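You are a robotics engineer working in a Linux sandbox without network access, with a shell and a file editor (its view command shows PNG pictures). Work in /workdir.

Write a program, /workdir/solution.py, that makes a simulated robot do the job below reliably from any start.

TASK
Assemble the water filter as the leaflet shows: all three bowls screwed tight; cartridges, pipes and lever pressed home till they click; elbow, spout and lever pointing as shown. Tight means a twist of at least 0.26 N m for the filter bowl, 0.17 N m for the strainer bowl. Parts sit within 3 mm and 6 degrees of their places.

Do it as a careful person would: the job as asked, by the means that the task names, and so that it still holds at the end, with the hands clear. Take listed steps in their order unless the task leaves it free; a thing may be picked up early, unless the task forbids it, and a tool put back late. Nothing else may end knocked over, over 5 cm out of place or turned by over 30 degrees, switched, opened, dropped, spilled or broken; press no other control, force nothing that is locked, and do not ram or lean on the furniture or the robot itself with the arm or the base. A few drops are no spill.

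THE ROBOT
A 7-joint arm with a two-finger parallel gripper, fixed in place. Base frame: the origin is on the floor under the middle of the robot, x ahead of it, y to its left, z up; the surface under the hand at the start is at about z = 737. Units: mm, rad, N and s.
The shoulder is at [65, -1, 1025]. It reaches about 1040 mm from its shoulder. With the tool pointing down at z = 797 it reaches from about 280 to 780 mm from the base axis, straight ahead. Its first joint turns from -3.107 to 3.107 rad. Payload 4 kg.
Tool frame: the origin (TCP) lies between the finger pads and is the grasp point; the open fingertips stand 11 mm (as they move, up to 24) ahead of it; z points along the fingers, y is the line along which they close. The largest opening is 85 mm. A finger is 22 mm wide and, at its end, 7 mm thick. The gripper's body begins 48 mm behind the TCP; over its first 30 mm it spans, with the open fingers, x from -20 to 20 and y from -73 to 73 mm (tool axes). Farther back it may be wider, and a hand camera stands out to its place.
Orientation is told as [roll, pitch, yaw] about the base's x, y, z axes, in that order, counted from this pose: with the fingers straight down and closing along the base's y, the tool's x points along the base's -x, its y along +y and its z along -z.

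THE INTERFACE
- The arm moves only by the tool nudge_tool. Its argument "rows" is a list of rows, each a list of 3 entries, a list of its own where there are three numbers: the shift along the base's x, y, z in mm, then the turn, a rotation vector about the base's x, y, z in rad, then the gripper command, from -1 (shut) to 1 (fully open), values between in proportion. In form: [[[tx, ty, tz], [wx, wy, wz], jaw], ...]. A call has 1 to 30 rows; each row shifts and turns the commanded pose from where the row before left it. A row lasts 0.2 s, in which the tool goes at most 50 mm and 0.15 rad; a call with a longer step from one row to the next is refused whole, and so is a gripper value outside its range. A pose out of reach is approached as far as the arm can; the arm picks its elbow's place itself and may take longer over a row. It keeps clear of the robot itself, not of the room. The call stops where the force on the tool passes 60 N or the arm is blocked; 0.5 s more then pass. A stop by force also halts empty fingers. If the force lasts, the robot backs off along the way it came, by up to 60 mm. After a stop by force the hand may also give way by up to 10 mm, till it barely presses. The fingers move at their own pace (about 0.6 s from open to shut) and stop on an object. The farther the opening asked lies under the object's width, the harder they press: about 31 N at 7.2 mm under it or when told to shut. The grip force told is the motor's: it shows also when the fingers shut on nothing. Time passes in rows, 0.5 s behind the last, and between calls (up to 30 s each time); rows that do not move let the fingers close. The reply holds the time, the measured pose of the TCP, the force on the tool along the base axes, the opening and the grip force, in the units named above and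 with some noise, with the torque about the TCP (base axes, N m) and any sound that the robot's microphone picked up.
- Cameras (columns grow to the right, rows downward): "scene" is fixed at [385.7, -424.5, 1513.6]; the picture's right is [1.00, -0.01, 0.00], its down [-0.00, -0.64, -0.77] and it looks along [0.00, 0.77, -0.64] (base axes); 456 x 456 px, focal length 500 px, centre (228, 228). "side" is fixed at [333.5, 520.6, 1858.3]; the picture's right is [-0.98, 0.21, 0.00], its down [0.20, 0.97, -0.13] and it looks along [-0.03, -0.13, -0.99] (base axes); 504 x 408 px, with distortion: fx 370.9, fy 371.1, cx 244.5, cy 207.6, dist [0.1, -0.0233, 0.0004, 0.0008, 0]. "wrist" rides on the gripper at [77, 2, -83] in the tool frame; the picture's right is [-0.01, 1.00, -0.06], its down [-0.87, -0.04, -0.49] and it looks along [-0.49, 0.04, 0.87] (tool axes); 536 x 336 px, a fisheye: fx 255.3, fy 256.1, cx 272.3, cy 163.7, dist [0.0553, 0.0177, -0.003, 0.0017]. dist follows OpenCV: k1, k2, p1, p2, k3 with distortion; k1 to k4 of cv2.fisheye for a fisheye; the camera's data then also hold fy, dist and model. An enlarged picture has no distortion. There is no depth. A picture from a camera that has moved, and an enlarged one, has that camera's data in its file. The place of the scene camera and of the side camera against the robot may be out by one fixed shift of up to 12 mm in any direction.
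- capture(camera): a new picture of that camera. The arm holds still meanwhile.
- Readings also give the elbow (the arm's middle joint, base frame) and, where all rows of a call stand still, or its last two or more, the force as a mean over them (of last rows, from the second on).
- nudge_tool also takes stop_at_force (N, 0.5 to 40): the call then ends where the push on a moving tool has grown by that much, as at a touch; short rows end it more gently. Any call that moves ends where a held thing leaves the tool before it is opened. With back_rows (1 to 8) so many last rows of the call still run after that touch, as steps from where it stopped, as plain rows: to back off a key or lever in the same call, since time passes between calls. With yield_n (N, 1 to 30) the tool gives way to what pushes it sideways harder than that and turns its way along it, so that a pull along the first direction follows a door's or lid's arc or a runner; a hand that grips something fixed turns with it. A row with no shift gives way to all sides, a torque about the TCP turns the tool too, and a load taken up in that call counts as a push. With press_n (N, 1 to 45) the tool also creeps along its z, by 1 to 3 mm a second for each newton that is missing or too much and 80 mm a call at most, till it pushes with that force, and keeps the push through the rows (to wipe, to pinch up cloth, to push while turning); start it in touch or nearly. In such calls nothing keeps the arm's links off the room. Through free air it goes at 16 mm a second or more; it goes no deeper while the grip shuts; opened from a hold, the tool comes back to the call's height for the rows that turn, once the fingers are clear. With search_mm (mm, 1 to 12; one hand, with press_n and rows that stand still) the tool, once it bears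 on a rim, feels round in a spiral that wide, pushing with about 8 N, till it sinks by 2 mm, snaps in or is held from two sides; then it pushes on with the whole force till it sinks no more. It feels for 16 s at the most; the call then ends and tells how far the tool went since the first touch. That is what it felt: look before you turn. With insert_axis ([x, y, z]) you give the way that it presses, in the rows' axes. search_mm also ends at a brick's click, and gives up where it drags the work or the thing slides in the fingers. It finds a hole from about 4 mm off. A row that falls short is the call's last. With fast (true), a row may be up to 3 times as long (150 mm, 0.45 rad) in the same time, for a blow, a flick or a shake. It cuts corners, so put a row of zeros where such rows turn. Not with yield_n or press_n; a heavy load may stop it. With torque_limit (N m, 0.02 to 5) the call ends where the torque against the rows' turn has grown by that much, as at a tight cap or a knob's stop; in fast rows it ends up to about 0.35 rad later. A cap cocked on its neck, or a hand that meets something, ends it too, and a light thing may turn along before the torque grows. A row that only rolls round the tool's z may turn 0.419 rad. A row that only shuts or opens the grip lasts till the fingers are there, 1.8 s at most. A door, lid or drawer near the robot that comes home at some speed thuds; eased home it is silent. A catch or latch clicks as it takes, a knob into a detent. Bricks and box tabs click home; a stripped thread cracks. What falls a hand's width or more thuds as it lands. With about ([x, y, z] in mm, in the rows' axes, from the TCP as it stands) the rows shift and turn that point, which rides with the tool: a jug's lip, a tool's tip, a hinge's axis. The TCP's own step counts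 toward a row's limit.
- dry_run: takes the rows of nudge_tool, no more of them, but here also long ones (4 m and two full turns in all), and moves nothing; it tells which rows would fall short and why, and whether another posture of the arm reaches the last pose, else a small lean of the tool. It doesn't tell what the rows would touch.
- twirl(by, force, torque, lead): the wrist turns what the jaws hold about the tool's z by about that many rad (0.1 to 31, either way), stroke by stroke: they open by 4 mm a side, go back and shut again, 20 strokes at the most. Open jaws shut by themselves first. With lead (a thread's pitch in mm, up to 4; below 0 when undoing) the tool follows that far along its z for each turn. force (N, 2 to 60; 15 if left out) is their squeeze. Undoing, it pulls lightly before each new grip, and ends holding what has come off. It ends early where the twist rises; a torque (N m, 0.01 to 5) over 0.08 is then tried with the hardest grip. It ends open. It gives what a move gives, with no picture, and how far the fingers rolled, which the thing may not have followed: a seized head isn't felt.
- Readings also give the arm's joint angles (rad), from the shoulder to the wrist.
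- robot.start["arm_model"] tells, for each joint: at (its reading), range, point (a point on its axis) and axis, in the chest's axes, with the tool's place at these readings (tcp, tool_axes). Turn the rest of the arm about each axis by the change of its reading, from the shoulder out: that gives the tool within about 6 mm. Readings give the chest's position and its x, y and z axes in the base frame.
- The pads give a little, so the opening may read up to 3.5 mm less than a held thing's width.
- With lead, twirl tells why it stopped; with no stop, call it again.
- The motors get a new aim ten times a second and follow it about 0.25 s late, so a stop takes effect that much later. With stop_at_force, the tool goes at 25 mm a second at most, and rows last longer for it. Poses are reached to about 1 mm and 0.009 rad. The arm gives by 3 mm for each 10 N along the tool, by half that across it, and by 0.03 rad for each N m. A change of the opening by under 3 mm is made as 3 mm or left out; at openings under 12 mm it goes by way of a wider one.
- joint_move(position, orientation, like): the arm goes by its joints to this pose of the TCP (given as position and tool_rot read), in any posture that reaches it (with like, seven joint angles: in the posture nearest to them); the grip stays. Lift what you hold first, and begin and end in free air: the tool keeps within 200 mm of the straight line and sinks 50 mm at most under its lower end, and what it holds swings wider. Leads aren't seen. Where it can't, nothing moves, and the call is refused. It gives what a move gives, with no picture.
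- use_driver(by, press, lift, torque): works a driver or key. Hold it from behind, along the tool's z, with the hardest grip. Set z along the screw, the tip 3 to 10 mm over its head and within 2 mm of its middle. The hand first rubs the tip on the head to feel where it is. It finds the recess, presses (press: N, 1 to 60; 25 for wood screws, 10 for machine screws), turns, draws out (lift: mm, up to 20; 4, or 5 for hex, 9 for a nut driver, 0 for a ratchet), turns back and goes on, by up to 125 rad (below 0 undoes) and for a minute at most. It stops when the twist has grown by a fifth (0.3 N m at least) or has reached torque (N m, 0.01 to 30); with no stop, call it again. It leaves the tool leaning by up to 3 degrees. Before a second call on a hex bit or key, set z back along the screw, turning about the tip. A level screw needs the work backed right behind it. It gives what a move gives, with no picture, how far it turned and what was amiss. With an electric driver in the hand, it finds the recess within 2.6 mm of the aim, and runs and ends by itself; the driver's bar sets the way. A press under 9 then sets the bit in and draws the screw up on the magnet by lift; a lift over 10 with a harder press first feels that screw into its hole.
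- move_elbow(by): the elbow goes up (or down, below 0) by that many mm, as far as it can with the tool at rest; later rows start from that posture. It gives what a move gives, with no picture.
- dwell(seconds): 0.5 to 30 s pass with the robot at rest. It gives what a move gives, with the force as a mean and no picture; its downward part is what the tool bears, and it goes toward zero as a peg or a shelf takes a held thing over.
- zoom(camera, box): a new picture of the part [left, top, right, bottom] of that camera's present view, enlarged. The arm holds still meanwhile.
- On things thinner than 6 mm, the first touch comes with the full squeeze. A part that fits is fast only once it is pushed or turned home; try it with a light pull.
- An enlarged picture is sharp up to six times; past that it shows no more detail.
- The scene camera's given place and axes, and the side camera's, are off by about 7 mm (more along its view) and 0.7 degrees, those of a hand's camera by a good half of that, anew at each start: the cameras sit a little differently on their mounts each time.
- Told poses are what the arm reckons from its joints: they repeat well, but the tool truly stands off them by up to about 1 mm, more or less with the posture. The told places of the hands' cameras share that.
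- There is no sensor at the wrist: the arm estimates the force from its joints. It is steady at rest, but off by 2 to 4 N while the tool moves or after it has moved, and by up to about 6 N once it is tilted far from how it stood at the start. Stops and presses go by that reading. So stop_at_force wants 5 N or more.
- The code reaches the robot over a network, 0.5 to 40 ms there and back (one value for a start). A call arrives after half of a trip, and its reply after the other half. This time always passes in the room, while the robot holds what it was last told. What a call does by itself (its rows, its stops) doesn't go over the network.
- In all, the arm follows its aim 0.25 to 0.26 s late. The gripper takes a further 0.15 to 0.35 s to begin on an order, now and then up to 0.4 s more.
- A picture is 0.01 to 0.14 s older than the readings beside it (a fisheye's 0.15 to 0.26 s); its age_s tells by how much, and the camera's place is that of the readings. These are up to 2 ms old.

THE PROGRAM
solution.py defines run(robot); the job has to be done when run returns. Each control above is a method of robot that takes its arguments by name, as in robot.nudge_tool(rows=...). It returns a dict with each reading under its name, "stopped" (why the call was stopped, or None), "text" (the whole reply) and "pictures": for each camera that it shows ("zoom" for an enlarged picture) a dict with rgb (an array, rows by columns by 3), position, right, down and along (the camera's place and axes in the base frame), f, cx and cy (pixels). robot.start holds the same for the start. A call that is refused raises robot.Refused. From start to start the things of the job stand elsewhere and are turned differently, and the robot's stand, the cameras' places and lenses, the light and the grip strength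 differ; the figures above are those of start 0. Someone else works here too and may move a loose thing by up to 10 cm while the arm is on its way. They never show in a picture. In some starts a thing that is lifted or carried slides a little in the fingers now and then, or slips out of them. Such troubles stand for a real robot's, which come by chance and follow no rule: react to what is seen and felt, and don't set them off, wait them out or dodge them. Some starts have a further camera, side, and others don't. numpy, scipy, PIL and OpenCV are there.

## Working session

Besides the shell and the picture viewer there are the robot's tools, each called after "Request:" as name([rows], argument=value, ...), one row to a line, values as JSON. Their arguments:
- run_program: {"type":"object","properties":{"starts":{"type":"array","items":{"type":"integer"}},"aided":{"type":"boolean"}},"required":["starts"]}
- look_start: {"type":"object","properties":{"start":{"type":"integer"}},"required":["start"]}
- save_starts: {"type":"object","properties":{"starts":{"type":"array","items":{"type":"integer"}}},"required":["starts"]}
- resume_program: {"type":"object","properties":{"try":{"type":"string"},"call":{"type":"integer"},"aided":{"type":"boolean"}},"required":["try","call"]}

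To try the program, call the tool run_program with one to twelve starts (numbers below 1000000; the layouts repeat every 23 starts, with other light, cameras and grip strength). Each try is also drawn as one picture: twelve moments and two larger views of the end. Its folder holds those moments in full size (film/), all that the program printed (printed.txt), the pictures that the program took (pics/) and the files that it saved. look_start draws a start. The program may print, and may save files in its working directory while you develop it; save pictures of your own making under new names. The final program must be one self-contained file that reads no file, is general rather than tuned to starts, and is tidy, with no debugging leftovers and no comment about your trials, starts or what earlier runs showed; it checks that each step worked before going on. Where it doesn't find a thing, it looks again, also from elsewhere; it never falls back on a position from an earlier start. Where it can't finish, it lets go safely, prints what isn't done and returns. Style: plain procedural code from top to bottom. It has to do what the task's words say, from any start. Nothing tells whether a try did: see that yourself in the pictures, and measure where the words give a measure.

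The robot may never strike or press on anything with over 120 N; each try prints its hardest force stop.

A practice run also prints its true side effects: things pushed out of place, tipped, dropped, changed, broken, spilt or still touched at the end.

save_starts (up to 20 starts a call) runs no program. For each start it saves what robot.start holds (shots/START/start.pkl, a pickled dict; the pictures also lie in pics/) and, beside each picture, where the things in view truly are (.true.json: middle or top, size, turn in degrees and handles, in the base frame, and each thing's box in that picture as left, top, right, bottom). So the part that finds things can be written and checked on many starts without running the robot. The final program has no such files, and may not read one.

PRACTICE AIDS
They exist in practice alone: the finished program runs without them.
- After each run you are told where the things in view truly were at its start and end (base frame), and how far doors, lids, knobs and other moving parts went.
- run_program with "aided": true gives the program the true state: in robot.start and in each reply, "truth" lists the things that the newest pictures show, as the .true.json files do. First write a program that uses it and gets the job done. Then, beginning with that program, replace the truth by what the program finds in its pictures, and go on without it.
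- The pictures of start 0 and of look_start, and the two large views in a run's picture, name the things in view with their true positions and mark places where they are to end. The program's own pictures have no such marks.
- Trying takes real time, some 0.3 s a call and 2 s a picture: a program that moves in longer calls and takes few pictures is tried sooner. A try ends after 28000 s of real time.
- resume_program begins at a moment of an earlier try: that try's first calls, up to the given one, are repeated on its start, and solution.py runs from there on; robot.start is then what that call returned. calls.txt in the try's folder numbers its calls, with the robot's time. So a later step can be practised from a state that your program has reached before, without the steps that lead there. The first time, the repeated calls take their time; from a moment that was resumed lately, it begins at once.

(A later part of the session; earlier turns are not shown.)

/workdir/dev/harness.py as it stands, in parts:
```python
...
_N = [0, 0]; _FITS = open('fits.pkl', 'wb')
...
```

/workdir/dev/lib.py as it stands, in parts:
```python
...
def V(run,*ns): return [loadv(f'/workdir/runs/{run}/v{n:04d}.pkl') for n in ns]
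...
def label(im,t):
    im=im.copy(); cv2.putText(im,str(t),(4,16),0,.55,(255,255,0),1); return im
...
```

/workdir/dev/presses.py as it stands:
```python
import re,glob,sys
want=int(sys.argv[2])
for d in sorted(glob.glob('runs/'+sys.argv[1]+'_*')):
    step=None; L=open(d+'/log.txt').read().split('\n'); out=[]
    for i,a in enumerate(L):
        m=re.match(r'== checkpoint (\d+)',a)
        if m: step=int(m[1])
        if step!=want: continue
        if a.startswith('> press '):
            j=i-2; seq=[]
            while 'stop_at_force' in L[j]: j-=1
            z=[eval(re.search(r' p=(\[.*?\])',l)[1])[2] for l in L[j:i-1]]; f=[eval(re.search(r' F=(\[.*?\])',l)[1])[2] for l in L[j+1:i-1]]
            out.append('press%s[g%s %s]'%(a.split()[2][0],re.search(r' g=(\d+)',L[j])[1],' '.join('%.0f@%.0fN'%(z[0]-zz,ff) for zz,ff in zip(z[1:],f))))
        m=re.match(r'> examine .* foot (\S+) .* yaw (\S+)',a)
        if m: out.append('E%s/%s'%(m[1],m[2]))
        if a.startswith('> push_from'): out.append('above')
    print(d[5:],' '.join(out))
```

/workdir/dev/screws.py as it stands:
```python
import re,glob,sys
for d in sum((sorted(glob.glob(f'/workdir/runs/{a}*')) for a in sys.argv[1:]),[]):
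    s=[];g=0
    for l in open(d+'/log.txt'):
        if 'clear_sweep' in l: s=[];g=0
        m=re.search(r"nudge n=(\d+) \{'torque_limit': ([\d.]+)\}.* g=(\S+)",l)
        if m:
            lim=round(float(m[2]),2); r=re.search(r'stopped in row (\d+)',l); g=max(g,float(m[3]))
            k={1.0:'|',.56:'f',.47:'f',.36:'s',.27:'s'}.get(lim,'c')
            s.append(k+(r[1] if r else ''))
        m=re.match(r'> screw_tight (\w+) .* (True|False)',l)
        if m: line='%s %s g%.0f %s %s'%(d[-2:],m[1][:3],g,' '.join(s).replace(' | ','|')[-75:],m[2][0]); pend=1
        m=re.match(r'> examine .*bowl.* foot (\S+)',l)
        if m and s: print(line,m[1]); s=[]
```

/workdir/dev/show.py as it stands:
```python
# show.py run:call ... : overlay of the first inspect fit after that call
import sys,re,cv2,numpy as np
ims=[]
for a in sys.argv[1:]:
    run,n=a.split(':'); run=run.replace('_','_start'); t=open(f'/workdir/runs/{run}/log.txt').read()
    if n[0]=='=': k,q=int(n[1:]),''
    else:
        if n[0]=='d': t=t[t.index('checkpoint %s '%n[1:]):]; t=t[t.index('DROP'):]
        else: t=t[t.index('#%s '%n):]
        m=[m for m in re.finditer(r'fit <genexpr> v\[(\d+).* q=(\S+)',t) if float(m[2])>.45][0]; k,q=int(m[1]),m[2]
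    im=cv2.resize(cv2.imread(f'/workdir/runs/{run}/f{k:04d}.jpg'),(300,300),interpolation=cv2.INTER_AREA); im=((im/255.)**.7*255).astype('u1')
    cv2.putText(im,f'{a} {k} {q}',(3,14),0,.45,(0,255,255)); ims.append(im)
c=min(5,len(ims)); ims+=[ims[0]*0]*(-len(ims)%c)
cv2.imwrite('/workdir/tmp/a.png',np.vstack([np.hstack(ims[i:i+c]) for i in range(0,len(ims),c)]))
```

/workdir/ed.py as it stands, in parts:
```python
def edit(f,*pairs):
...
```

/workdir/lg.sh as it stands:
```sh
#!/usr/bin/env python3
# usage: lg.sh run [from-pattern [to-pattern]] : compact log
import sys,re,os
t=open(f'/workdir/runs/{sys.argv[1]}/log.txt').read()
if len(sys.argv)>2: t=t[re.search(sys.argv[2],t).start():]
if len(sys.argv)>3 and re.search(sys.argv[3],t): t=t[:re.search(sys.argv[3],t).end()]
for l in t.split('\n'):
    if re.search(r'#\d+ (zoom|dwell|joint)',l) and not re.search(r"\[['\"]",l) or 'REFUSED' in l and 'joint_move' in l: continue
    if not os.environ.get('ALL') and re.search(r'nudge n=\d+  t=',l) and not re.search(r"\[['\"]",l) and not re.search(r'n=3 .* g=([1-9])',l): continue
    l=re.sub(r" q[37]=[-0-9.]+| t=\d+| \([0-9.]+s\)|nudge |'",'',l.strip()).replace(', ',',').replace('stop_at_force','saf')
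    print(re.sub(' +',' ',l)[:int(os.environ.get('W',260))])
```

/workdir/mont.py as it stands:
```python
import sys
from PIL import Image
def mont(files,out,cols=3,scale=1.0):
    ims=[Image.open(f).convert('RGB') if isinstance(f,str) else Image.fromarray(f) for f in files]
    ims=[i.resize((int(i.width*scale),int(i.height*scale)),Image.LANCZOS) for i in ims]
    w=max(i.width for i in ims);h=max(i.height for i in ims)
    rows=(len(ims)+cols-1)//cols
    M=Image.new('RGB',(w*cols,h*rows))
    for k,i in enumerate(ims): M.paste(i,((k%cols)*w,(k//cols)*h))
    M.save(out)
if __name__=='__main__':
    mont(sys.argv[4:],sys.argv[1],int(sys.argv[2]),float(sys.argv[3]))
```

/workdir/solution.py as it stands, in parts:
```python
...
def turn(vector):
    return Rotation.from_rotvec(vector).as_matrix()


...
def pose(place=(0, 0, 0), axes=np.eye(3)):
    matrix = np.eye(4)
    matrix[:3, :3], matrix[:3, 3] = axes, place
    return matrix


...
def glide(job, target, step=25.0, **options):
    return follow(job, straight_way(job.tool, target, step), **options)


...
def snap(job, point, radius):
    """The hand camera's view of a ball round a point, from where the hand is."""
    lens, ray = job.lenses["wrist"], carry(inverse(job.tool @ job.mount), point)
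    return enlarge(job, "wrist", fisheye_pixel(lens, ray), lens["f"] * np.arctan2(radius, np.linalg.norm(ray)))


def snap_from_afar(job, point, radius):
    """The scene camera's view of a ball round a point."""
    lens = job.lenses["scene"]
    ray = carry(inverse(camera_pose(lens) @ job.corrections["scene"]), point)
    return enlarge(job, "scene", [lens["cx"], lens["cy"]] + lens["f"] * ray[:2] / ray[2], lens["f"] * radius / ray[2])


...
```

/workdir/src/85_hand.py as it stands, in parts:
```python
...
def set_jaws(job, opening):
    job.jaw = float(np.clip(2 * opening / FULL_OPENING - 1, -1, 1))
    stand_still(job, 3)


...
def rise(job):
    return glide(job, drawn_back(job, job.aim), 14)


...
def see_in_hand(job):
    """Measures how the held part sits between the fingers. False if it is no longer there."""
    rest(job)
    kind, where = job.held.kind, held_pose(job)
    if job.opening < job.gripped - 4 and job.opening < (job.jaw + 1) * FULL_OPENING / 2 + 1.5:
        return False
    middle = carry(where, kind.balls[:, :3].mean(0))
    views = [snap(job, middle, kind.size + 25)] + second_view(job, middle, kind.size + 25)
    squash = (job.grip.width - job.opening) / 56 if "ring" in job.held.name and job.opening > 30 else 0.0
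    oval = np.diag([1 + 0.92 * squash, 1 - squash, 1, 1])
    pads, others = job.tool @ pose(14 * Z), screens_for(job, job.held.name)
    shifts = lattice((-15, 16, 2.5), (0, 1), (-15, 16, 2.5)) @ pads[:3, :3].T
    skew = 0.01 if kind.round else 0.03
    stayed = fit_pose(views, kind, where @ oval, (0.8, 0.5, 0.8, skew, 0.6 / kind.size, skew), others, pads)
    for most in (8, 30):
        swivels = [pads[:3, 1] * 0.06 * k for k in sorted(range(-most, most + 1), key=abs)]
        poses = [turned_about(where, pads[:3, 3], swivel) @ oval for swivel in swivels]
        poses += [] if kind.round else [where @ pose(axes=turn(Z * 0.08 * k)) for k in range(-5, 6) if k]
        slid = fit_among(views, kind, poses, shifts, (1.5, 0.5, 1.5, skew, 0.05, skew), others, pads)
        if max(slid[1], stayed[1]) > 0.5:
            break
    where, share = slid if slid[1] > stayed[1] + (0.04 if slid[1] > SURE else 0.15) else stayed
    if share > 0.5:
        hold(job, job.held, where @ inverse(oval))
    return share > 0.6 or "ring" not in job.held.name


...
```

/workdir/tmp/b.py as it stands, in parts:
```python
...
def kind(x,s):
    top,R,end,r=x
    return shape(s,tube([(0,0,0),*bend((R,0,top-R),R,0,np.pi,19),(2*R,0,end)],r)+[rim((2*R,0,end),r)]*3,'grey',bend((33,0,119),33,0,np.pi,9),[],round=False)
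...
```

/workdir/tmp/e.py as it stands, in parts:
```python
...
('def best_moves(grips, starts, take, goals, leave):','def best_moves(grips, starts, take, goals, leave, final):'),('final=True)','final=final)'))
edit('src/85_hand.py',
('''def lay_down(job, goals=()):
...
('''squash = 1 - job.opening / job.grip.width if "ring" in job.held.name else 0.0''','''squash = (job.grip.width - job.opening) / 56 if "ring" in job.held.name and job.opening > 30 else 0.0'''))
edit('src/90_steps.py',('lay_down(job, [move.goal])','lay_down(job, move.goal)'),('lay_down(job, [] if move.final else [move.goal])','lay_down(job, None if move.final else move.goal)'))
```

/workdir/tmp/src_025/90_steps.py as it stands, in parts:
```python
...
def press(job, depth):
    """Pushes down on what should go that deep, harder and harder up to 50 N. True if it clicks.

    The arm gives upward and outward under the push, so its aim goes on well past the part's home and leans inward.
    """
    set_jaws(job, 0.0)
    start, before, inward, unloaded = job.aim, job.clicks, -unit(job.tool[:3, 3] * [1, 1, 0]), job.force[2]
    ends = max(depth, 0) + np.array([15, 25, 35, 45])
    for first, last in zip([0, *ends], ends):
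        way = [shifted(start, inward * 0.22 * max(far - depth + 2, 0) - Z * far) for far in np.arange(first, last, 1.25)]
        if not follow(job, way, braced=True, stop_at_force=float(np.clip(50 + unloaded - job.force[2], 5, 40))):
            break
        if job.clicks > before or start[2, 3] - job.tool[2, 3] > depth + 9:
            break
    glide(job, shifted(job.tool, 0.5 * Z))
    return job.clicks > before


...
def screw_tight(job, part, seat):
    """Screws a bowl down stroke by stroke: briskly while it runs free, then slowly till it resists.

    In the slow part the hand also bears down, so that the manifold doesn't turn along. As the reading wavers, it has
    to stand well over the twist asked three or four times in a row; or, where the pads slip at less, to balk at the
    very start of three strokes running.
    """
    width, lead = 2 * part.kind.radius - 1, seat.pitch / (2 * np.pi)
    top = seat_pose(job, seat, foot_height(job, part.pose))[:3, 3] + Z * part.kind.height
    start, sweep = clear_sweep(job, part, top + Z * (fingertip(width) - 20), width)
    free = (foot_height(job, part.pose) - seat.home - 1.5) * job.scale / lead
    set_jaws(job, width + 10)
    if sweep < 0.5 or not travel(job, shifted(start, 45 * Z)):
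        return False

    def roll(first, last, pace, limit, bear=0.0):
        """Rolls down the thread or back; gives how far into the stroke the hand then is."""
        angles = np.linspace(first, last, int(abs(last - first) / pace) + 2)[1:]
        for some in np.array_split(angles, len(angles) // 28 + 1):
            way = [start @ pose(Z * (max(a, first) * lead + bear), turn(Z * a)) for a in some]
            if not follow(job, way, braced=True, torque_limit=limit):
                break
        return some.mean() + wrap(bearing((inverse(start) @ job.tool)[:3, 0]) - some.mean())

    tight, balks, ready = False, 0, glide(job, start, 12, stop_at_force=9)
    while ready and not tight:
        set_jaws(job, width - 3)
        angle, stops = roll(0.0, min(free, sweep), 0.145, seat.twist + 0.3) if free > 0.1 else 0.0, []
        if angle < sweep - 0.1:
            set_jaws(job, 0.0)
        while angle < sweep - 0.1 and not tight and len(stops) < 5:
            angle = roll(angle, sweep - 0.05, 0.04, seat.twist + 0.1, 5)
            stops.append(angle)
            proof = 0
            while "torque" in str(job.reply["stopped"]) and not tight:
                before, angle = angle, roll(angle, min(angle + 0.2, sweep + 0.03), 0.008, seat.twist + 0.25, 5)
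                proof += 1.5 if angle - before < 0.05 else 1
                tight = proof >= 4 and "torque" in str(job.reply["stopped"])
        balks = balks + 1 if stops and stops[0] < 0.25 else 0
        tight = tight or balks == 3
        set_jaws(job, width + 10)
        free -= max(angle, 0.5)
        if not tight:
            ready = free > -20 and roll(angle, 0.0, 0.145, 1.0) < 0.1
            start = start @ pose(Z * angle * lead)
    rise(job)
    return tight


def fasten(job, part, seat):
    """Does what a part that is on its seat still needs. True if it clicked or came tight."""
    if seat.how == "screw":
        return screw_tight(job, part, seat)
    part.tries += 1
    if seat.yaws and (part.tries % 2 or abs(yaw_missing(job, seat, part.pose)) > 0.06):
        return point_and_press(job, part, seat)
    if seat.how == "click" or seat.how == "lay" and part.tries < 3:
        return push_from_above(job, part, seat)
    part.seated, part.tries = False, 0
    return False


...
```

```bash
cd /workdir && W=150 ./lg.sh 025_start38 'checkpoint 11' 2>/dev/null | head -40; python dev/show.py 025_38:=715 025_38:=716 2>&1 | tail -1; python dev/presses.py '02[015]' 11 | cut -c1-150;  python dev/presses.py '025' 2 | cut -c1-150; python dev/presses.py '025' 8 | cut -c1-150
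```

```text
checkpoint 11 690 real 3733
fit <genexpr> v[696,699] q=0.77 d=[ 0. -0. 0.4] rot=[0.0,0.01,0.0]
> plan_moves curved spout [(2.8,tilt 46 w 13,True)] @699
fit reach_for v[704] q=0.79 d=[-0.4 0.1 -0. ] rot=[0.0,-0.0,-0.0]
#705 n=5 {saf: 9} p=[869.4,144.2,902.9] F=[-2.2,-2.2,3.7] M=[0.25,-0.22,0.36] w=34.8 g=0.1 
#706 n=3 p=[869.4,144.3,902.9] F=[-2.14,-2.22,3.58] M=[0.3,-0.24,0.41] w=12.4 g=29.3 
#707 n=7 {saf: 12} p=[859.4,135.5,962.1] F=[-0.6,-2.7,0.3] M=[0.18,-0.1,0.15] w=12.4 g=29.5 
fit see_in_hand v[711,712] q=0.55 d=[0.3 0.2 0. ] rot=[0.01,-0.01,0.01]
fit see_in_hand v[711,712] q=0.70 d=[ 3.2 -4.2 5.2] rot=[0.01,-0.0,0.04]
fit see_in_hand v[715,716] q=0.66 d=[-0.1 -0.1 0. ] rot=[-0.0,0.0,0.0]
fit see_in_hand v[715,716] q=0.71 d=[-0.2 5.3 -6.9] rot=[0.01,-0.01,0.08]
fit see_in_hand v[719,720] q=0.65 d=[ 0. 0.3 -0.1] rot=[0.0,-0.0,-0.01]
fit see_in_hand v[719,720] q=0.66 d=[-0.1 0.3 -0. ] rot=[-0.0,-0.0,-0.0]
fit track_manifold v[721,722] q=0.70 d=[ 0.3 0.5 -0. ] rot=[-0.0,-0.0,-0.0]
#723 n=2 {saf: 9} p=[670.0,170.3,964.6] F=[-0.8,-1.1,2.8] M=[0.3,0.07,0.23] w=12.4 g=29.3 
#724 n=1 {saf: 9} p=[670.3,170.3,959.7] F=[-1.1,-1.1,1.8] M=[-0.05,0.0,0.27] w=12.4 g=29.1 
#725 n=20 {saf: 7} p=[670.4,170.5,939.7] F=[-2.0,-1.3,2.7] M=[0.21,-0.17,0.45] w=12.4 g=29.3 
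> put_on_seat True foot [-0.1 -0.3 36.8] @725
fit track_manifold v[735] q=0.75 d=[-0.7 1. -0. ] rot=[-0.0,-0.0,0.0]
fit examine v[730,733,734] q=0.70 d=[-0.7 -2. -2.5] rot=[0.01,0.0,-0.11]
> examine curved spout True off [ 0.3 -0.1] foot 34.5 tilt 0.3 yaw -6.0 @735
fit reach_for v[740] q=0.74 d=[-0.2 -0.1 -0. ] rot=[0.0,-0.0,-0.0]
#741 n=5 {saf: 9} p=[656.3,188.1,905.2] F=[0.5,0.8,1.2] M=[-0.39,0.0,0.21] w=35.1 g=0.0 
#742 n=3 p=[656.2,188.0,905.1] F=[0.36,0.59,1.38] M=[-0.4,0.01,0.2] w=12.4 g=26.7 
#743 n=2 {torque_limit: 0.6} p=[656.3,189.5,907.6] F=[1.7,-0.1,0.0] M=[-0.18,0.13,0.04] w=12.4 g=27.0 
fit see_in_hand v[745,746] q=0.64 d=[ 0.1 -0.1 -0.1] rot=[0.0,-0.0,-0.01]
fit see_in_hand v[745,746] q=0.79 d=[ 0.4 -0.4 2.2] rot=[0.02,0.01,-0.0]
#747 n=3 p=[656.1,189.6,907.6] F=[1.63,0.09,0.08] M=[-0.17,0.13,0.02] w=12.4 g=27.0 
#748 n=18 {saf: 40.0} p=[655.5,188.5,904.9] F=[2.6,-0.3,23.0] M=[-0.21,0.56,0.14] w=12.4 g=26.7 
#749 n=8 {saf: 27.08} p=[655.2,188.1,903.8] F=[1.5,-0.4,32.3] M=[-0.37,0.43,0.1] w=12.4 g=27.4 [heard: snap]
> press True @750
> point_and_press curved spout True @752
fit track_manifold v[760] q=0.74 d=[-0.5 -0.4 -0. ] rot=[0.0,0.0,-0.0]
fit examine v[755,758,759] q=0.71 d=[ 0.5 -1.6 -2.1] rot=[0.01,0.0,0.0]
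> examine curved spout True off [ 0.6 -0.5] foot 33.8 tilt 0.5 yaw -0.3 @760
STEP 11 curved spout True manifold moved 1.4 mm -0.2 deg
#761 n=1 {saf: 12} p=[661.1,130.7,1013.9] F=[1.2,0.7,-1.2] M=[-0.13,0.12,0.18] w=35.1 g=0.1 

020_start46 pressT[g62 4@23N] E33.2/0.5
020_start47 pressT[g47 4@25N 4@37N] E33.1/0.3
020_start48 E34.6/-118.1 pressT[g27 3@17N] E33.2/-0.8
020_start49 E33.9/-0.6 pressT[g47 4@18N] E33.7/0.5
020_start50 pressT[g41 2@29N] E34.8/-0.2
020_start51 pressT[g36 2@24N 3@34N] E34.0/-1.0
020_start52 pressT[g31 4@24N] E34.1/1.1
020_start53 pressT[g52 2@30N] E33.2/-0.1
020_start54 pressT[g69 4@22N] E33.3/-0.9
020_start55 pressT[g26 9@13N] E35.4/-1.9 pressF[g32 6@19N 6@30N 6@42N 6@3N] above E35.0/-0.6
020_start56 pressT[g49 3@24N] E33.8/-0.5
020_start57 pressT[g43 3@20N] E33.6/0.1
021_start12 pressT[g43 3@18N] E33.5/-1.2
021_start13 pressT[g34 4@19N] E33.3/-0.5
021_start14 pressT[g75 2@29N] E33.7/-0.0
021_start15 E34.3/0.5 pressT[g55 3@17N 4@26N] E33.4/0.3
021_start16 pressT[g48 6@29N] E32.8/-1.3
021_start17 pressT[g39 2@31N] E32.9/-0.2
021_start18 pressT[g54 4@25N] E32.9/-0.3
021_start19 pressT[g55 3@21N] E34.8/-1.0
021_start21 pressT[g46 3@23N] E33.1/-0.9
021_start22 pressT[g31 2@20N 3@31N] E33.6/-1.1
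021_start69 pressT[g51 3@27N] E33.4/0.9
025_start31 pressT[g38 4@18N] E33.3/-0.7
025_start32 pressT[g26 3@19N] E33.9/0.4
025_start33 pressT[g49 2@22N] E34.7/-0.6
025_start34 pressT[g37 2@22N 4@32N] E33.1/-0.4
025_start35 pressT[g63 3@20N 3@30N] E33.3/-0.6
025_start36 pressT[g43 2@21N 3@29N] E33.3/-1.0
025_start37 pressT[g63 3@31N] E33.6/1.8
025_start38 E34.5/-6.0 pressT[g27 3@23N 4@32N] E33.8/-0.3
025_start39 pressT[g30 8@24N] E33.3/-1.5
025_start40 pressT[g73 3@27N] E33.0/0.2
025_start41 pressT[g29 3@24N] E33.1/-0.7
025_start43 pressT[g22 3@20N] E33.6/-1.1
025_start31 pressT[g47 13@32N] E33.3/179.9
025_start32 pressT[g37 12@30N] E33.2/164.7
025_start33 pressF[g57 4@-1N] E42.4/165.1 pressT[g52 13@25N] above E32.9/165.1
025_start34 pressT[g52 12@24N] E33.2/-59.9
025_start35 pressT[g91 12@25N] E33.3/-15.4
025_start36 pressT[g64 12@25N] E32.9/-15.1
025_start37 pressT[g77 12@37N] E33.1/150.1
025_start38 pressT[g34 9@33N 13@39N] E33.4/164.8
025_start39 pressT[g38 13@25N] E32.8/120.0
025_start40 pressT[g87 11@30N] E32.9/-179.7
025_start41 pressT[g31 12@31N] E32.4/179.6
025_start43 pressT[g31 12@26N] E33.5/-135.1
025_start31 pressT[g36 4@29N 11@30N] E33.1/0.1
025_start32 E35.2/-0.2 pressT[g26 2@27N 3@43N] E34.0/-0.4
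025_start33 E34.8/0.1 pressT[g40 2@27N 10@27N 16@37N] E33.2/0.2
025_start34 pressT[g37 2@27N 3@40N] E33.2/0.0
025_start35 E34.6/-0.3 pressT[g65 2@27N 4@40N] E33.4/-0.3
025_start36 E34.6/0.3 pressT[g65 4@23N] E33.2/-0.0
025_start37 pressT[g63 3@28N] E33.7/180.0
025_start38 E34.8/-0.1 pressT[g28 4@26N] E33.5/0.5
025_start39 E34.4/0.2 pressT[g26 5@21N] E33.0/0.3
025_start40 E34.2/-0.2 pressT[g61 3@29N 4@44N] E33.1/0.3
025_start41 E34.8/0.6 pressT[g25 3@30N 4@46N] E33.0/0.3
025_start43 pressT[g25 4@21N 5@34N] E33.0/-0.0
```

View /workdir/tmp/a.png

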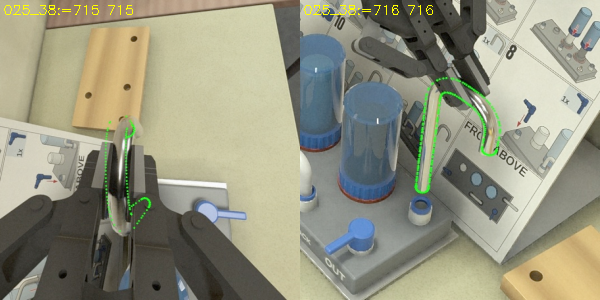

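```bash
cd /workdir && python - <<'E'
exec(open('ed.py').read())
edit('src/85_hand.py',
("    skew = 0.01 if kind.round else 0.03\n",'''    by_hub = job.held.name in ("inlet elbow", "tap lever")
    skew, yaws = (0.03, np.arange(-5, 6) * 0.08) if by_hub else (0.008, [])
'''),
("        poses += [] if kind.round else [where @ pose(axes=turn(Z * 0.08 * k)) for k in range(-5, 6) if k]\n",
 "        poses += [where @ pose(axes=turn(Z * yaw)) for yaw in yaws]\n"))
edit('src/90_steps.py',
("> depth + 9:","> depth + 3.5:"),
('''    The arm gives upward and outward under the push, so its aim goes on well past the part's home and leans inward.
''','''    The arm gives upward and outward under the push, so its aim goes on well past the part's home and leans inward.
    It ends early where the pads slide down the part, which might turn it.
'''),
(('    """Screws a bowl down stroke by stroke','    width, lead'),'''    """Screws a bowl down stroke by stroke: briskly while it runs free, then slowly till it resists.

    In the slow part the hand also bears down, so that the manifold doesn't turn along. As the reading wavers, the bowl
    has to stand well over the twist asked three or four times in a row. Where the pads or the manifold slip at less,
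    the twist is told by how far the reading falls as the fingers open.
    """
'''),
(("    tight, balks, ready = False, 0,","def fasten"),'''    tight, balks, ready = False, 0, glide(job, start, 12, stop_at_force=9)
    while ready and not tight:
        set_jaws(job, width - 3)
        angle = roll(0.0, min(free, sweep), 0.145, seat.twist + 0.3) if free > 0.1 else 0.0
        if angle < sweep - 0.1:
            set_jaws(job, 0.0)
            angle = roll(angle, sweep - 0.05, 0.04, seat.twist + 0.1, 5)
        balked, proof = angle < 0.25, 0
        while "torque" in str(job.reply["stopped"]) and not tight:
            last = min(angle + (0.1 if proof or balked else 0.2), sweep + 0.03)
            before, angle = angle, roll(angle, last, 0.008, seat.twist + 0.25, 6)
            proof += 1.5 if angle - before < 0.05 else 1
            tight = proof >= 4 and "torque" in str(job.reply["stopped"])
        twist = job.reply["moment"][2]
        set_jaws(job, width + 10)
        twist -= job.reply["moment"][2]
        balks = balks + 1 if balked or twist > seat.twist + 0.05 else 0
        tight = tight or balks == 3 or twist > seat.twist + 0.22
        free -= max(angle, 0.5)
        if not tight:
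            ready = free > -20 and roll(angle, 0.0, 0.145, 1.0) < 0.1
            start = start @ pose(Z * angle * lead)
    rise(job)
    return tight


'''))
E
./build.sh dev/harness.py dev/full.py && N=2 ./resume.sh 025_start36 4 dev/full.py; cat >> solution.py <<'E'

_swing, _follow = swing_to, follow
def swing_to(job, joints):
    r = _swing(job, joints)
    if job.held and _N[0] < 256: snap_from_afar(job, job.tool[:3, 3], 200); snap(job, job.tool[:3, 3], 90)
    return r
E
```

```text
2258 solution.py
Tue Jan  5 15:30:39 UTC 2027
call 226
2260 solution.py
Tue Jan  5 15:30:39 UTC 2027
```

Request:
resume_program(try="025_start36", call=226)

```text
start 36: the program ran to its end; ended at 866 s after 179 calls; force stops 0; side effects: none; picture: runs/026_start36/film.png
truly, at the start (base frame, mm): filter manifold middle [580.0, 220.0, 772.0], turned -52.0 degrees; seal ring middle [247.0, 443.0, 762.0], turned -45.0 degrees; seal ring middle [316.0, 375.0, 762.0], turned -45.0 degrees; strainer gauze middle [664.0, -44.0, 768.0], turned 165.0 degrees; white cartridge middle [376.0, 301.0, 762.0], turned 35.0 degrees; black cartridge middle [431.0, 204.0, 762.0], turned -125.0 degrees; filter bowl middle [483.0, 544.0, 773.0], turned 127.0 degrees; filter bowl middle [332.0, 543.0, 773.0], turned 143.0 degrees; strainer bowl middle [908.0, -94.0, 765.0], turned 114.0 degrees; link pipe middle [723.0, 6.0, 781.0], turned 132.0 degrees; inlet elbow middle [894.0, 75.0, 753.0], turned 147.0 degrees; curved spout middle [797.0, 16.0, 825.0], turned -48.0 degrees; tap lever middle [752.0, -152.0, 757.0], turned -138.0 degrees; pipe rack middle [776.0, -10.0, 757.0], turned -48.0 degrees
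truly, at the end (base frame, mm): filter manifold middle [581.0, 220.0, 772.0], turned -54.0 degrees; seal ring middle [592.0, 241.0, 780.0], turned -53.0 degrees; seal ring middle [638.0, 178.0, 780.0], turned -53.0 degrees; strainer gauze middle [664.0, -44.0, 768.0], turned 165.0 degrees; white cartridge middle [591.0, 241.0, 824.0], turned -69.0 degrees; black cartridge middle [637.0, 178.0, 824.0], turned -83.0 degrees; filter bowl middle [637.0, 178.0, 834.0], turned 83.0 degrees; filter bowl middle [591.0, 241.0, 834.0], turned -21.0 degrees; strainer bowl middle [908.0, -94.0, 765.0], turned 114.0 degrees; link pipe middle [723.0, 6.0, 781.0], turned 132.0 degrees; inlet elbow middle [894.0, 75.0, 753.0], turned 147.0 degrees; curved spout middle [797.0, 16.0, 825.0], turned -48.0 degrees; tap lever middle [752.0, -152.0, 757.0], turned -138.0 degrees; leaflet middle [714.0, 348.0, 877.0], turned -49.0 degrees; pipe rack middle [776.0, -10.0, 757.0], turned -48.0 degrees; seal rest middle [281.0, 409.0, 754.0], turned -45.0 degrees
```

```bash
cd /workdir; python dev/story.py 026 | sed -E 's/T\([^)]*\) ?//g'; ALL=1 W=150 ./lg.sh 026_start36 'plan_moves' 'put_on_seat' 2>/dev/null | head -40; grep -E "joint|REFUSED" runs/026_start36/log.txt | sed -n 4,14p | cut -c1-170; python dev/screws.py 026; ls runs/026_start36/v02[45]*
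```

```text
== 026_start36
4 ok @227  P0.3 put E45.1/0 screwT E37.9/0
5 ok @322  P1.0 put E45.0/0 screwT E38.2/0
plan_moves filter bowl 1 [(0.3,tilt 60 w 51,True)] @236
#237 n=3 p=[383.3,512.3,880.5] F=[-1.18,-0.27,1.28] M=[-0.23,-0.26,-0.15] w=73.2 g=0.0 
fit reach_for v[241] q=0.83 d=[ 0.1 -0.4 0. ] rot=[-0.0,-0.0,-0.0]
#242 n=6 {saf: 9} p=[306.3,562.0,775.8] F=[-0.7,0.4,1.5] M=[-0.13,-0.18,-0.13] w=73.2 g=0.1 
#243 n=3 p=[306.1,562.3,776.0] F=[-0.54,0.59,1.58] M=[-0.29,-0.03,-0.11] w=51.3 g=65.1 
#244 n=6 {saf: 12} p=[306.2,562.4,835.9] F=[-0.3,-0.4,-0.9] M=[0.18,-0.25,-0.18] w=51.3 g=64.8 
#248 n=6 p=[371.9,434.6,924.1] F=[0.1,1.2,-0.6] M=[-0.26,-0.05,-0.32] w=51.3 g=66.3 
fit see_in_hand v[256,257] q=0.32 d=[-0.2 0.2 -0.4] rot=[0.0,0.0,0.0]
fit see_in_hand v[256,257] q=0.44 d=[ 14.4 -18.3 7. ] rot=[-0.38,-0.3,0.0]
fit see_in_hand v[256,257] q=0.86 d=[ 20.6 -25.9 11.7] rot=[-0.98,-0.77,0.0]
fit see_in_hand v[261,262] q=0.82 d=[ 0.1 -0.3 0.3] rot=[-0.0,0.0,-0.0]
fit see_in_hand v[261,262] q=0.82 d=[ 0.2 -0.3 0.3] rot=[-0.0,0.0,-0.0]
fit track_manifold v[263,264] q=0.68 d=[ 0.1 -0.7 0. ] rot=[-0.0,-0.0,0.0]
#265 n=2 {saf: 9} p=[592.5,234.5,969.0] F=[0.0,-0.7,0.0] M=[0.05,0.06,0.01] w=51.3 g=65.3 
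#266 n=7 {saf: 9} p=[592.6,234.4,895.2] F=[-0.4,-0.5,1.1] M=[0.03,-0.1,0.01] w=51.3 g=65.9 
fit see_in_hand v[268,269] q=0.83 d=[-0.1 -0. 0.2] rot=[-0.0,0.0,0.0]
fit see_in_hand v[268,269] q=0.83 d=[-0.2 0. 0.3] rot=[-0.0,0.0,0.0]
#270 n=1 {saf: 9} p=[592.9,234.4,888.4] F=[0.3,-0.7,0.8] M=[-0.05,0.03,-0.08] w=51.3 g=65.8 
#271 n=8 {saf: 7} p=[592.7,234.9,882.2] F=[1.4,2.0,3.7] M=[-0.25,0.36,-0.21] w=51.3 g=66.1 
> put_on_seat
   #238 joint n=0 dq=0.03 dp=[ 0.2 -0.3 -0.2] t=475 p=[306.4, 562.5, 885.1] F=[-0.3, -0.4, 1.4] M=[0.09, 0.07, -0.06] w=73.2 g=0.1 q3=0.03 q7=-2.09  (5.7s)
   #239 joint n=0 dq=0.04 dp=[-0.1  0.4 -0.3] t=476 p=[306.0, 563.2, 835.2] F=[0.1, 0.4, 1.0] M=[-0.19, -0.11, -0.01] w=73.2 g=0.0 q3=0.04 q7=-2.13  (0.7s)
   #245 joint n=0 dq=0.03 dp=[ 0.2 -0.3  0.8] t=491 p=[270.9, 479.2, 896.1] F=[-1.8, 0.4, -0.7] M=[-0.27, -0.18, -0.07] w=51.3 g=65.8 q3=0.03 q7=-2.22  (4.8s)
   REFUSED joint_move it found no way there; nothing moved
   #249 joint n=0 dq=0.01 dp=[-0.3 -0.7 -0.2] t=501 p=[585.4, 243.0, 1025.9] F=[-0.5, 0.4, 0.3] M=[-0.16, 0.02, -0.1] w=51.3 g=65.7 q3=-0.01 q7=1.05  (7.8s)
   #252 joint n=0 dq=0.01 dp=[-0.3  0.2  0.1] t=502 p=[585.3, 244.1, 976.5] F=[-0.9, 0.3, 1.0] M=[0.0, -0.06, 0.01] w=51.3 g=65.7 q3=-0.01 q7=0.96  (0.9s)
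   #258 joint n=0 dq=0.01 dp=[ 0.4 -0.1 -0.6] t=514 p=[593.0, 234.9, 1035.4] F=[-1.2, -1.6, -0.8] M=[0.1, -0.16, -0.19] w=51.3 g=65.6 q3=-0.01 q7=1.90  (8.7s)
   #259 joint n=0 dq=0.02 dp=[-0.2  0.5  0.7] t=515 p=[592.4, 235.6, 986.7] F=[0.3, -0.5, -0.3] M=[-0.05, 0.09, 0.0] w=51.3 g=65.9 q3=-0.02 q7=1.93  (1.0s)
   #274 joint n=0 dq=0.06 dp=[-0.3 -0.2 -0.1] t=533 p=[598.1, 198.9, 956.7] F=[-0.5, -0.5, 0.6] M=[0.1, 0.0, -0.13] w=74.1 g=0.1 q3=-0.06 q7=2.40  (1.2s)
   #277 joint n=0 dq=0.04 dp=[ 0.6 -0.1  0.3] t=537 p=[616.7, 187.3, 949.1] F=[0.0, -0.2, 0.1] M=[-0.12, -0.13, -0.15] w=74.1 g=0.0 q3=0.04 q7=1.95  (1.1s)
   #283 joint n=0 dq=0.01 dp=[-0.1  0.1 -0.1] t=544 p=[587.8, 240.5, 938.5] F=[-0.9, 0.0, 0.7] M=[0.13, -0.25, -0.07] w=61.2 g=0.1 q3=-0.01 q7=2.66  (1.3s)
36 fil g62 f f|| f f|| f s s s27 c|| s3 c11 c4 c5 T 37.9
36 fil g63 f f|| f f|| f s s s s23 c19 c4 c6 T 38.2
runs/026_start36/v0241.pkl
runs/026_start36/v0246.pkl
runs/026_start36/v0247.pkl
runs/026_start36/v0250.pkl
runs/026_start36/v0251.pkl
runs/026_start36/v0253.pkl
runs/026_start36/v0254.pkl
runs/026_start36/v0256.pkl
runs/026_start36/v0257.pkl
```

```bash
cd /workdir && python dev/show.py 026_36:=246 026_36:=247 026_36:=250 026_36:=251 026_36:=262 2>&1 | tail -1
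```

```text
(no output)
```

View /workdir/tmp/a.png

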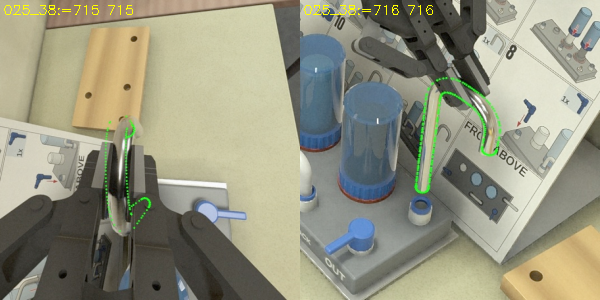

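```bash
cd /workdir && cat > dev/raw.py <<'E'
import sys,pickle,cv2,numpy as np
from PIL import Image
run=sys.argv[1]; ims=[]
for n in sys.argv[2:]:
    d=pickle.load(open(f'runs/{run}/v{int(n):04d}.pkl','rb')) if 0 else None
E
cat > dev/raw.py <<'E'
exec(open('dev/lib.py').read())
ims=[label(cv2.resize(v.rgb,(400,400)),v.n) for v in V(sys.argv[1],*map(int,sys.argv[2:]))]
ims+=[ims[0]*0]*(-len(ims)%min(4,len(ims)))
Image.fromarray(np.vstack([np.hstack(ims[k:k+4]) for k in range(0,len(ims),4)])).save('tmp/a.png')
E
python dev/raw.py 026_start36 246 247 250 251
```

```text
(no output)
```

View /workdir/tmp/a.png

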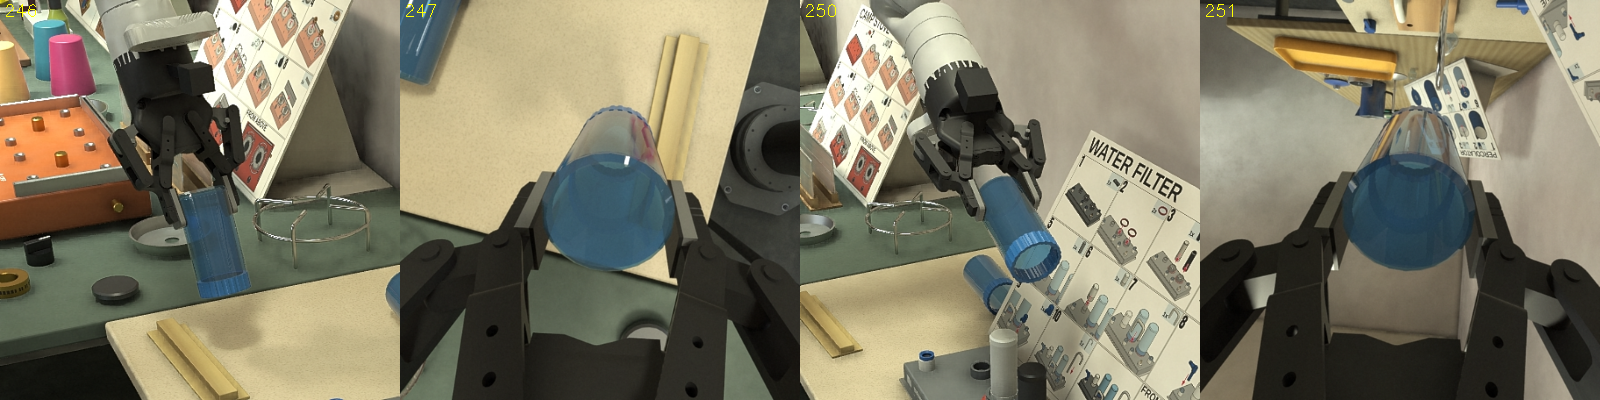

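```bash
cd /workdir && cat src/10_geom.py src/75_stock.py
```

```text
"""Assembles the water filter in the order of its leaflet.

Units are mm, rad and N. A pose is a 4 x 4 matrix. Sizes of the kit are given for
a kit of scale 1; the scale of the kit at hand is measured on its manifold.
"""
from types import SimpleNamespace as Record

import cv2
import numpy as np
from scipy import ndimage
from scipy.optimize import least_squares
from scipy.sparse.csgraph import dijkstra
from scipy.spatial.transform import Rotation

X, Y, Z = np.eye(3)
FINGERS_DOWN = np.diag([-1.0, 1.0, -1.0])
FULL_OPENING = 85.0
ROOM = 22.0  # the gap that the hand keeps on its way


# ---------------------------------------------------------------- geometry

def unit(v):
    v = np.asarray(v, float)
    return v / np.maximum(np.linalg.norm(v, axis=-1, keepdims=True), 1e-12)


def turn(vector):
    return Rotation.from_rotvec(vector).as_matrix()


def turn_vector(matrix):
    return Rotation.from_matrix(matrix).as_rotvec()


def heading(angle):
    return np.array([np.cos(angle), np.sin(angle), 0.0])


def bearing(v):
    return np.arctan2(v[1], v[0])


def wrap(angle):
    return (angle + np.pi) % (2 * np.pi) - np.pi


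def angle_between(a, b):
    return np.arccos(np.clip(unit(a) @ unit(b), -1, 1))


def lattice(*ranges):
    """All combinations of the values of some ranges, one to a row."""
    return np.stack(np.meshgrid(*[np.arange(*r, dtype=float) for r in ranges], indexing="ij"), -1).reshape(-1, len(ranges))


def pose(place=(0, 0, 0), axes=np.eye(3)):
    matrix = np.eye(4)
    matrix[:3, :3], matrix[:3, 3] = axes, place
    return matrix


def frame(z, x):
    """Axes with the given z, and with x as near to the given one as may be."""
    z = unit(z)
    y = unit(np.cross(z, x))
    return np.column_stack([np.cross(y, z), y, z])


def inverse(matrix):
    return np.linalg.inv(matrix)


def shifted(matrix, shift):
    return pose(shift) @ matrix


def turned_about(matrix, point, vector):
    return pose(point, turn(vector)) @ pose(-np.asarray(point)) @ matrix


def spins(where, count):
    """A pose turned round its own z in even steps."""
    return [where @ pose(axes=turn(Z * 2 * np.pi * k / count)) for k in range(count)]


def carry(matrix, points):
    """The points, given in the frame of a pose or of a stack of poses."""
    points = np.asarray(points, float)
    if matrix.ndim == 2:
        return points @ matrix[:3, :3].T + matrix[:3, 3]
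    return points @ matrix[:, :3, :3].transpose(0, 2, 1) + matrix[:, None, :3, 3]


def difference(start, end):
    """The shift and the turn that lead from one pose to another."""
    return end[:3, 3] - start[:3, 3], turn_vector(end[:3, :3] @ start[:3, :3].T)


def straight_way(start, end, step=40.0, turn_step=0.13):
    shift, vector = difference(start, end)
    count = int(max(np.linalg.norm(shift) / step, np.linalg.norm(vector) / turn_step)) + 1
    return np.array([pose(start[:3, 3] + shift * k / count, turn(vector * k / count) @ start[:3, :3])
                     for k in range(1, count + 1)])


def box(where, low, high):
    low, high = np.asarray(low, float), np.asarray(high, float)
    return Record(round=False, into=inverse(where @ pose((low + high) / 2)), half=(high - low) / 2)


def cylinder(start, end, radius):
    start, end = np.asarray(start, float), np.asarray(end, float)
    axis = end - start
    axes = frame(axis, np.eye(3)[np.argmin(np.abs(axis))])
    return Record(round=True, into=inverse(pose((start + end) / 2, axes)),
                  half=np.array([radius, np.linalg.norm(axis) / 2]))


def distance_to(solid, points):
    """Signed distance of points from a box or a cylinder."""
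    local = carry(solid.into, points)
    if solid.round:
        local = np.stack([np.hypot(local[..., 0], local[..., 1]), local[..., 2]], -1)
    over = np.abs(local) - solid.half
    return np.linalg.norm(np.maximum(over, 0), axis=-1) + np.minimum(over.max(-1), 0)


def blocked(solids, eye, points, swell=0.0):
    """Whether any of the solids, swollen by some mm, stands between the eye and each point."""
    hit = np.zeros(points.shape[:-1], bool)
    for solid in solids:
        start, half = carry(solid.into, eye), solid.half + swell
        ray = carry(solid.into, points) - start + 1e-7
        if solid.round:
            a, b = (ray[..., :2] ** 2).sum(-1), ray[..., :2] @ start[:2]
            root = np.sqrt(np.maximum(b * b - a * (start[:2] @ start[:2] - half[0] ** 2), 0))
            ends = [np.stack([(side * root - b) / a, (side * half[1] - start[2]) / ray[..., 2]], -1) for side in (-1, 1)]
        else:
            ends = [(side * half - start) / ray for side in (-1, 1)]
        hit |= np.maximum(np.minimum(*ends).max(-1), 0) < np.minimum(np.maximum(*ends).min(-1), 1)
    return hit


# ---------------------------------------------------------------- keeping track of the parts

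PIPES = {"link pipe": pose((-50, -30, 4)), "curved spout": pose((-40.5, 35, 4), turn(Y * 0.025))}  # in the rack
ARCHES = {"link pipe": np.array([0, 0, 35]), "curved spout": np.array([32, 0, 117])}  # what shows of them standing
FLAT = (3, 3, 0.05, 0.001, 0.001, 0.05)  # the freedom of a thing that only slides on the table
SEEN = 0.45  # the least share of its outline by which a thing counts as seen
SURE = 0.62  # the share at which there is no need to look elsewhere


def solids_at(kind, where):
    return [Record(round=solid.round, half=solid.half, into=solid.into @ inverse(where)) for solid in kind.solids]


def set_pose(job, part, where):
    """Notes where a part is; None while it is held or lost. A ring is the same either way up."""
    if where is not None and "ring" in part.name and where[2, 2] < 0:
        where = turned_about(where, carry(where, part.kind.middle), np.pi * where[:3, 0])
    part.pose = where
    job.solids[part.name] = [] if where is None else solids_at(part.kind, where)
    if where is not None:
        part.last = carry(where, part.kind.middle)


def screens_for(job, name):
    """All that may hide the thing of this name."""
    return job.screens + [solid for other in ("manifold", *job.parts) if other != name for solid in job.solids.get(other, [])]


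def swivelled(kind, where, angles):
    return [turned_about(where, carry(where, kind.middle), Z * angle) for angle in angles]


def set_manifold(job, where):
    """Notes where the manifold is, and with it the parts that sit on it."""
    for part in job.parts.values():
        if part.seated:
            set_pose(job, part, where @ inverse(job.manifold) @ part.pose)
    job.manifold = where
    job.solids["manifold"] = solids_at(job.kinds["manifold"], where)


def track_manifold(job, views):
    """Follows a small shift of the manifold. False if the views don't show it."""
    kind = job.kinds["manifold"]
    where, share = fit_among(views, kind, swivelled(kind, job.manifold, (0, -0.03, 0.03, -0.06, 0.06)),
                             lattice((-9, 10, 3), (-9, 10, 3), (0, 1)), FLAT, screens_for(job, "manifold"))
    if share > SEEN:
        set_manifold(job, pose([*where[:2, 3], job.level], frame(Z, where[:3, 0])))
    return share > SEEN


def refind_manifold(job):
    """Looks for the manifold from above, within a hand's width of where it was."""
    kind = job.kinds["manifold"]
    for lean in (0.35, 0.0):
        toward = Z - lean * job.worktop[:3, 1]
        view = look_at(job, on_manifold(job, 45 * Z), 260, 400, toward)
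        if view and not track_manifold(job, [view]):
            where, share = fit_among([view], kind, swivelled(kind, job.manifold, np.arange(-0.8, 0.8, 0.03)),
                                     lattice((-105, 106, 3), (-105, 106, 3), (0, 1)), FLAT, job.screens)
            if share > 0.35:
                set_manifold(job, where)
        view = look_at(job, on_manifold(job, 45 * Z), 160, 250, toward)
        if view and track_manifold(job, [view]):
            return True
    return False


def align_scene_camera(job):
    """Corrects the scene camera's pose, by the manifold as the hand's camera has measured it."""
    kind, told = job.kinds["manifold"], camera_pose(job.lenses["scene"])
    for places, radius, reach in (([0], 220, 45), ([-80, 80], 100, 3)):
        views = [snap_from_afar(job, on_manifold(job, (x, 0, 45)), radius) for x in places]
        shifts = lattice((-reach, reach + 1, 1.5), (-reach, reach + 1, 1.5), (0, 1)) @ told[:3, :3].T
        where, share = fit_among(views, kind, [job.manifold], shifts, (3, 3, 6, 0.006, 0.006, 0.006),
                                 screens_for(job, "manifold"), told)
        job.corrections["scene"] = inverse(told) @ job.manifold @ inverse(where) @ views[0].pose
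    job.scene_aligned = share > SEEN


def taken(job, part, where):
    """Whether something else is known to stand where a part would be."""
    points = carry(where, part.kind.balls[:, :3])
    depths = [distance_to(solid, points) for solid in screens_for(job, part.name) + job.solids["leaflet"]]
    return not part.racked and (np.min(depths, 0) < -1).mean() > 0.3


def leads_in(job, part, views):
    """The poses at which a part may be in some views, the likeliest first. A stray one may lie on top of something."""
    kind = part.kind
    rests = kind.rests if part.strayed else [kind.rests[k] for k in kind.usual]
    others = job.screens + job.solids["manifold"] if part.name == "pipe rack" else screens_for(job, part.name)
    found = [lead for view in views for lead in search(job, view, kind, rests, others)]
    for view in views if part.strayed else []:
        found += [(0.9 * merit, where) for merit, where in search(job, view, kind, [shifted(lie, 30 * Z) for lie in rests], job.screens)
                  if gaps_of(job, kind.balls, where[None], (part.name,))[0] < 10 and not taken(job, part, where)]
    leads = []
    for merit, where in sorted(found, key=lambda lead: -lead[0]):
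        if merit > 0.36 and all(np.linalg.norm(carry(where, kind.middle) - carry(lead, kind.middle)) > 20 for lead in leads):
            leads.append(where)
    return leads


def note_lead(job, part, where):
    """Notes where a loose part is; the rack takes its pipes along."""
    set_pose(job, part, where)
    if part.name == "pipe rack" and where is not None:
        for name, place in PIPES.items():
            if job.parts[name].racked:
                set_pose(job, job.parts[name], where @ pose(place[:3, 3] * job.scale, place[:3, :3]))


def take_stock(job, views):
    """Finds all the parts roughly, the plainest to see first."""
    job.kinds = kit_shapes(job.scale)
    for name in ("pipe rack", *PIPES, "seal ring 1", "seal ring 2", "filter bowl 1", "filter bowl 2", "black cartridge",
                 "inlet elbow", "tap lever", "white cartridge", "strainer gauze", "strainer bowl"):
        job.parts[name] = Record(name=name, kind=job.kinds[name.rstrip(" 12")], pose=None, last=None,
                                 racked=name in PIPES, strayed=False, seated=False, fast=False, tries=0, misses=0, blanks=[])
    set_manifold(job, job.manifold)
    for part in job.parts.values():
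        if not part.racked:
            note_lead(job, part, next(iter(leads_in(job, part, views)), None))
    align_scene_camera(job)
    locate(job, job.parts["pipe rack"])
    del job.solids["unseen"]


def note_rail(job, part, view):
    """Notes the piece of rail on which a ring rests, by the run of the edges that show through the ring."""
    flat, _ = top_view(view, pose(part.pose[:3, 3]), (-20, -20), (20, 20), 0.5)
    back, right = np.gradient(flat, axis=(0, 1))
    inside = np.hypot(*np.mgrid[-20:20:0.5, -20:20:0.5]) < 19 * job.scale
    across = np.angle(((right + 1j * back) ** 2)[inside].sum()) / 2
    rail = pose(part.pose[:3, 3], turn(Z * across))
    job.solids["rail of " + part.name] = [box(rail, (-10, -48, -20), (10, 48, 0)), box(rail, (-22, -48, -20), (22, 48, -8))]


def close_views(job, part):
    """Views of a part from near by: two, or three of a stray one."""
    middle, size, inward = part.last, part.kind.size, -unit(part.last * [1, 1, 0])
    sides = [Z + 0.6 * np.cross(Z, inward)] * (part.strayed and not part.seated) + [Z + 0.6 * inward, Z]
    if part.name in PIPES and part.pose[2, 2] > 0.7:
        front = part.pose[:3, 1] * np.sign(part.pose[:3, 1] @ inward)
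        middle, size = carry(part.pose, ARCHES[part.name] * job.scale), 60
        sides = [Z + 0.9 * front + side * part.pose[:3, 0] for side in (-0.6, 0.6)]
    views = [look_at(job, middle, size + 25, max(210, 2.6 * size), side, screens=screens_for(job, part.name)) for side in sides]
    return [view for view in views if view]


def fit_near(job, views, part, where):
    """As fit_pose, for a loose part whose pose is roughly known, perhaps end for end."""
    kind, guesses = part.kind, [where]
    if part.name == "pipe rack" or kind.round and abs(where[2, 2]) < 0.9:
        guesses.append(turned_about(where, carry(where, kind.middle), np.pi * where[:3, 0 if kind.round else 2]))
    return max((fit_among(views, kind, swivelled(kind, guess, (0, -0.1, 0.1, -0.2, 0.2)), lattice((-9, 10, 3), (-9, 10, 3), (0, 1)),
                          (10, 10, 1, 0.03, 0.03, 0.3), screens_for(job, part.name)) for guess in guesses), key=lambda fit: fit[1])


def inspect(job, part, sightings):
    """Measures a loose part's pose from near by, and adds it to the sightings if it is seen. True if it is plain to see.

    A sighting counts for less where grips have come up blank.
    """
    views = close_views(job, part)
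    if not views:
        return False
    where, share = fit_near(job, views, part, part.pose)
    if part.strayed and share < 0.8:
        odd = fit_near(job, views, part, fit_any_way(job, views, part)[0])
        if odd[1] > max(share + 0.05, 0.55) and not taken(job, part, odd[0]):
            where, share = odd
    if share < SEEN:
        return False
    note_lead(job, part, where)
    if "ring" in part.name and 7 < where[2, 3] - job.level < 20:
        note_rail(job, part, views[-1])
    sightings.append((share - 0.06 * sum(np.linalg.norm(blank - part.last) < 25 for blank in part.blanks), where))
    return sightings[-1][0] > SURE


def recheck(job, view):
    """Finds anew those loose parts that a view no longer shows where they were."""
    missing = []
    for part in job.parts.values():
        if part.pose is not None and not part.seated and not part.racked:
            others, points = screens_for(job, part.name), carry(part.pose, part.kind.spots)
            shown = in_picture(view, project(view, points), 15) & ~hidden_by_hand(view, points)
            if (shown & ~blocked(others, view.pose[:3, 3], points)).mean() > 0.7:
                if fit_pose([view], part.kind, part.pose, ON_TABLE, others)[1] < 0.38:
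                    missing.append((part, part.pose))
    for part, _ in missing:
        set_pose(job, part, None)
    for part, before in missing:
        leads = [lead for lead in leads_in(job, part, [view]) if np.linalg.norm(carry(lead, part.kind.middle) - part.last) < 130]
        note_lead(job, part, next(iter(leads), before))


def locate(job, part):
    """Measures where a loose part is now, and looks farther and farther round if it isn't where it was."""
    last, sightings = part.last, []
    view = None if last is None else look_at(job, last, 215, 380, screens=job.screens)
    if view:
        recheck(job, view)
    if part.pose is not None and inspect(job, part, sightings):
        return True
    if part.racked and locate(job, job.parts["pipe rack"]) and (inspect(job, part, sightings) or sightings):
        return True
    part.racked = False
    for lean in (None, 0.0, 0.45):
        if lean is None:
            views = [] if last is None else [look_at(job, last, 215, 380, screens=job.screens)]
        else:
            views, part.strayed = overview(job, lean), True
        for where in leads_in(job, part, [view for view in views if view])[:2 if lean is None else 4]:
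            note_lead(job, part, where)
            if inspect(job, part, sightings):
                return True
    note_lead(job, part, max(sightings, key=lambda sighting: sighting[0], default=(0, None))[1])
    return part.pose is not None
```

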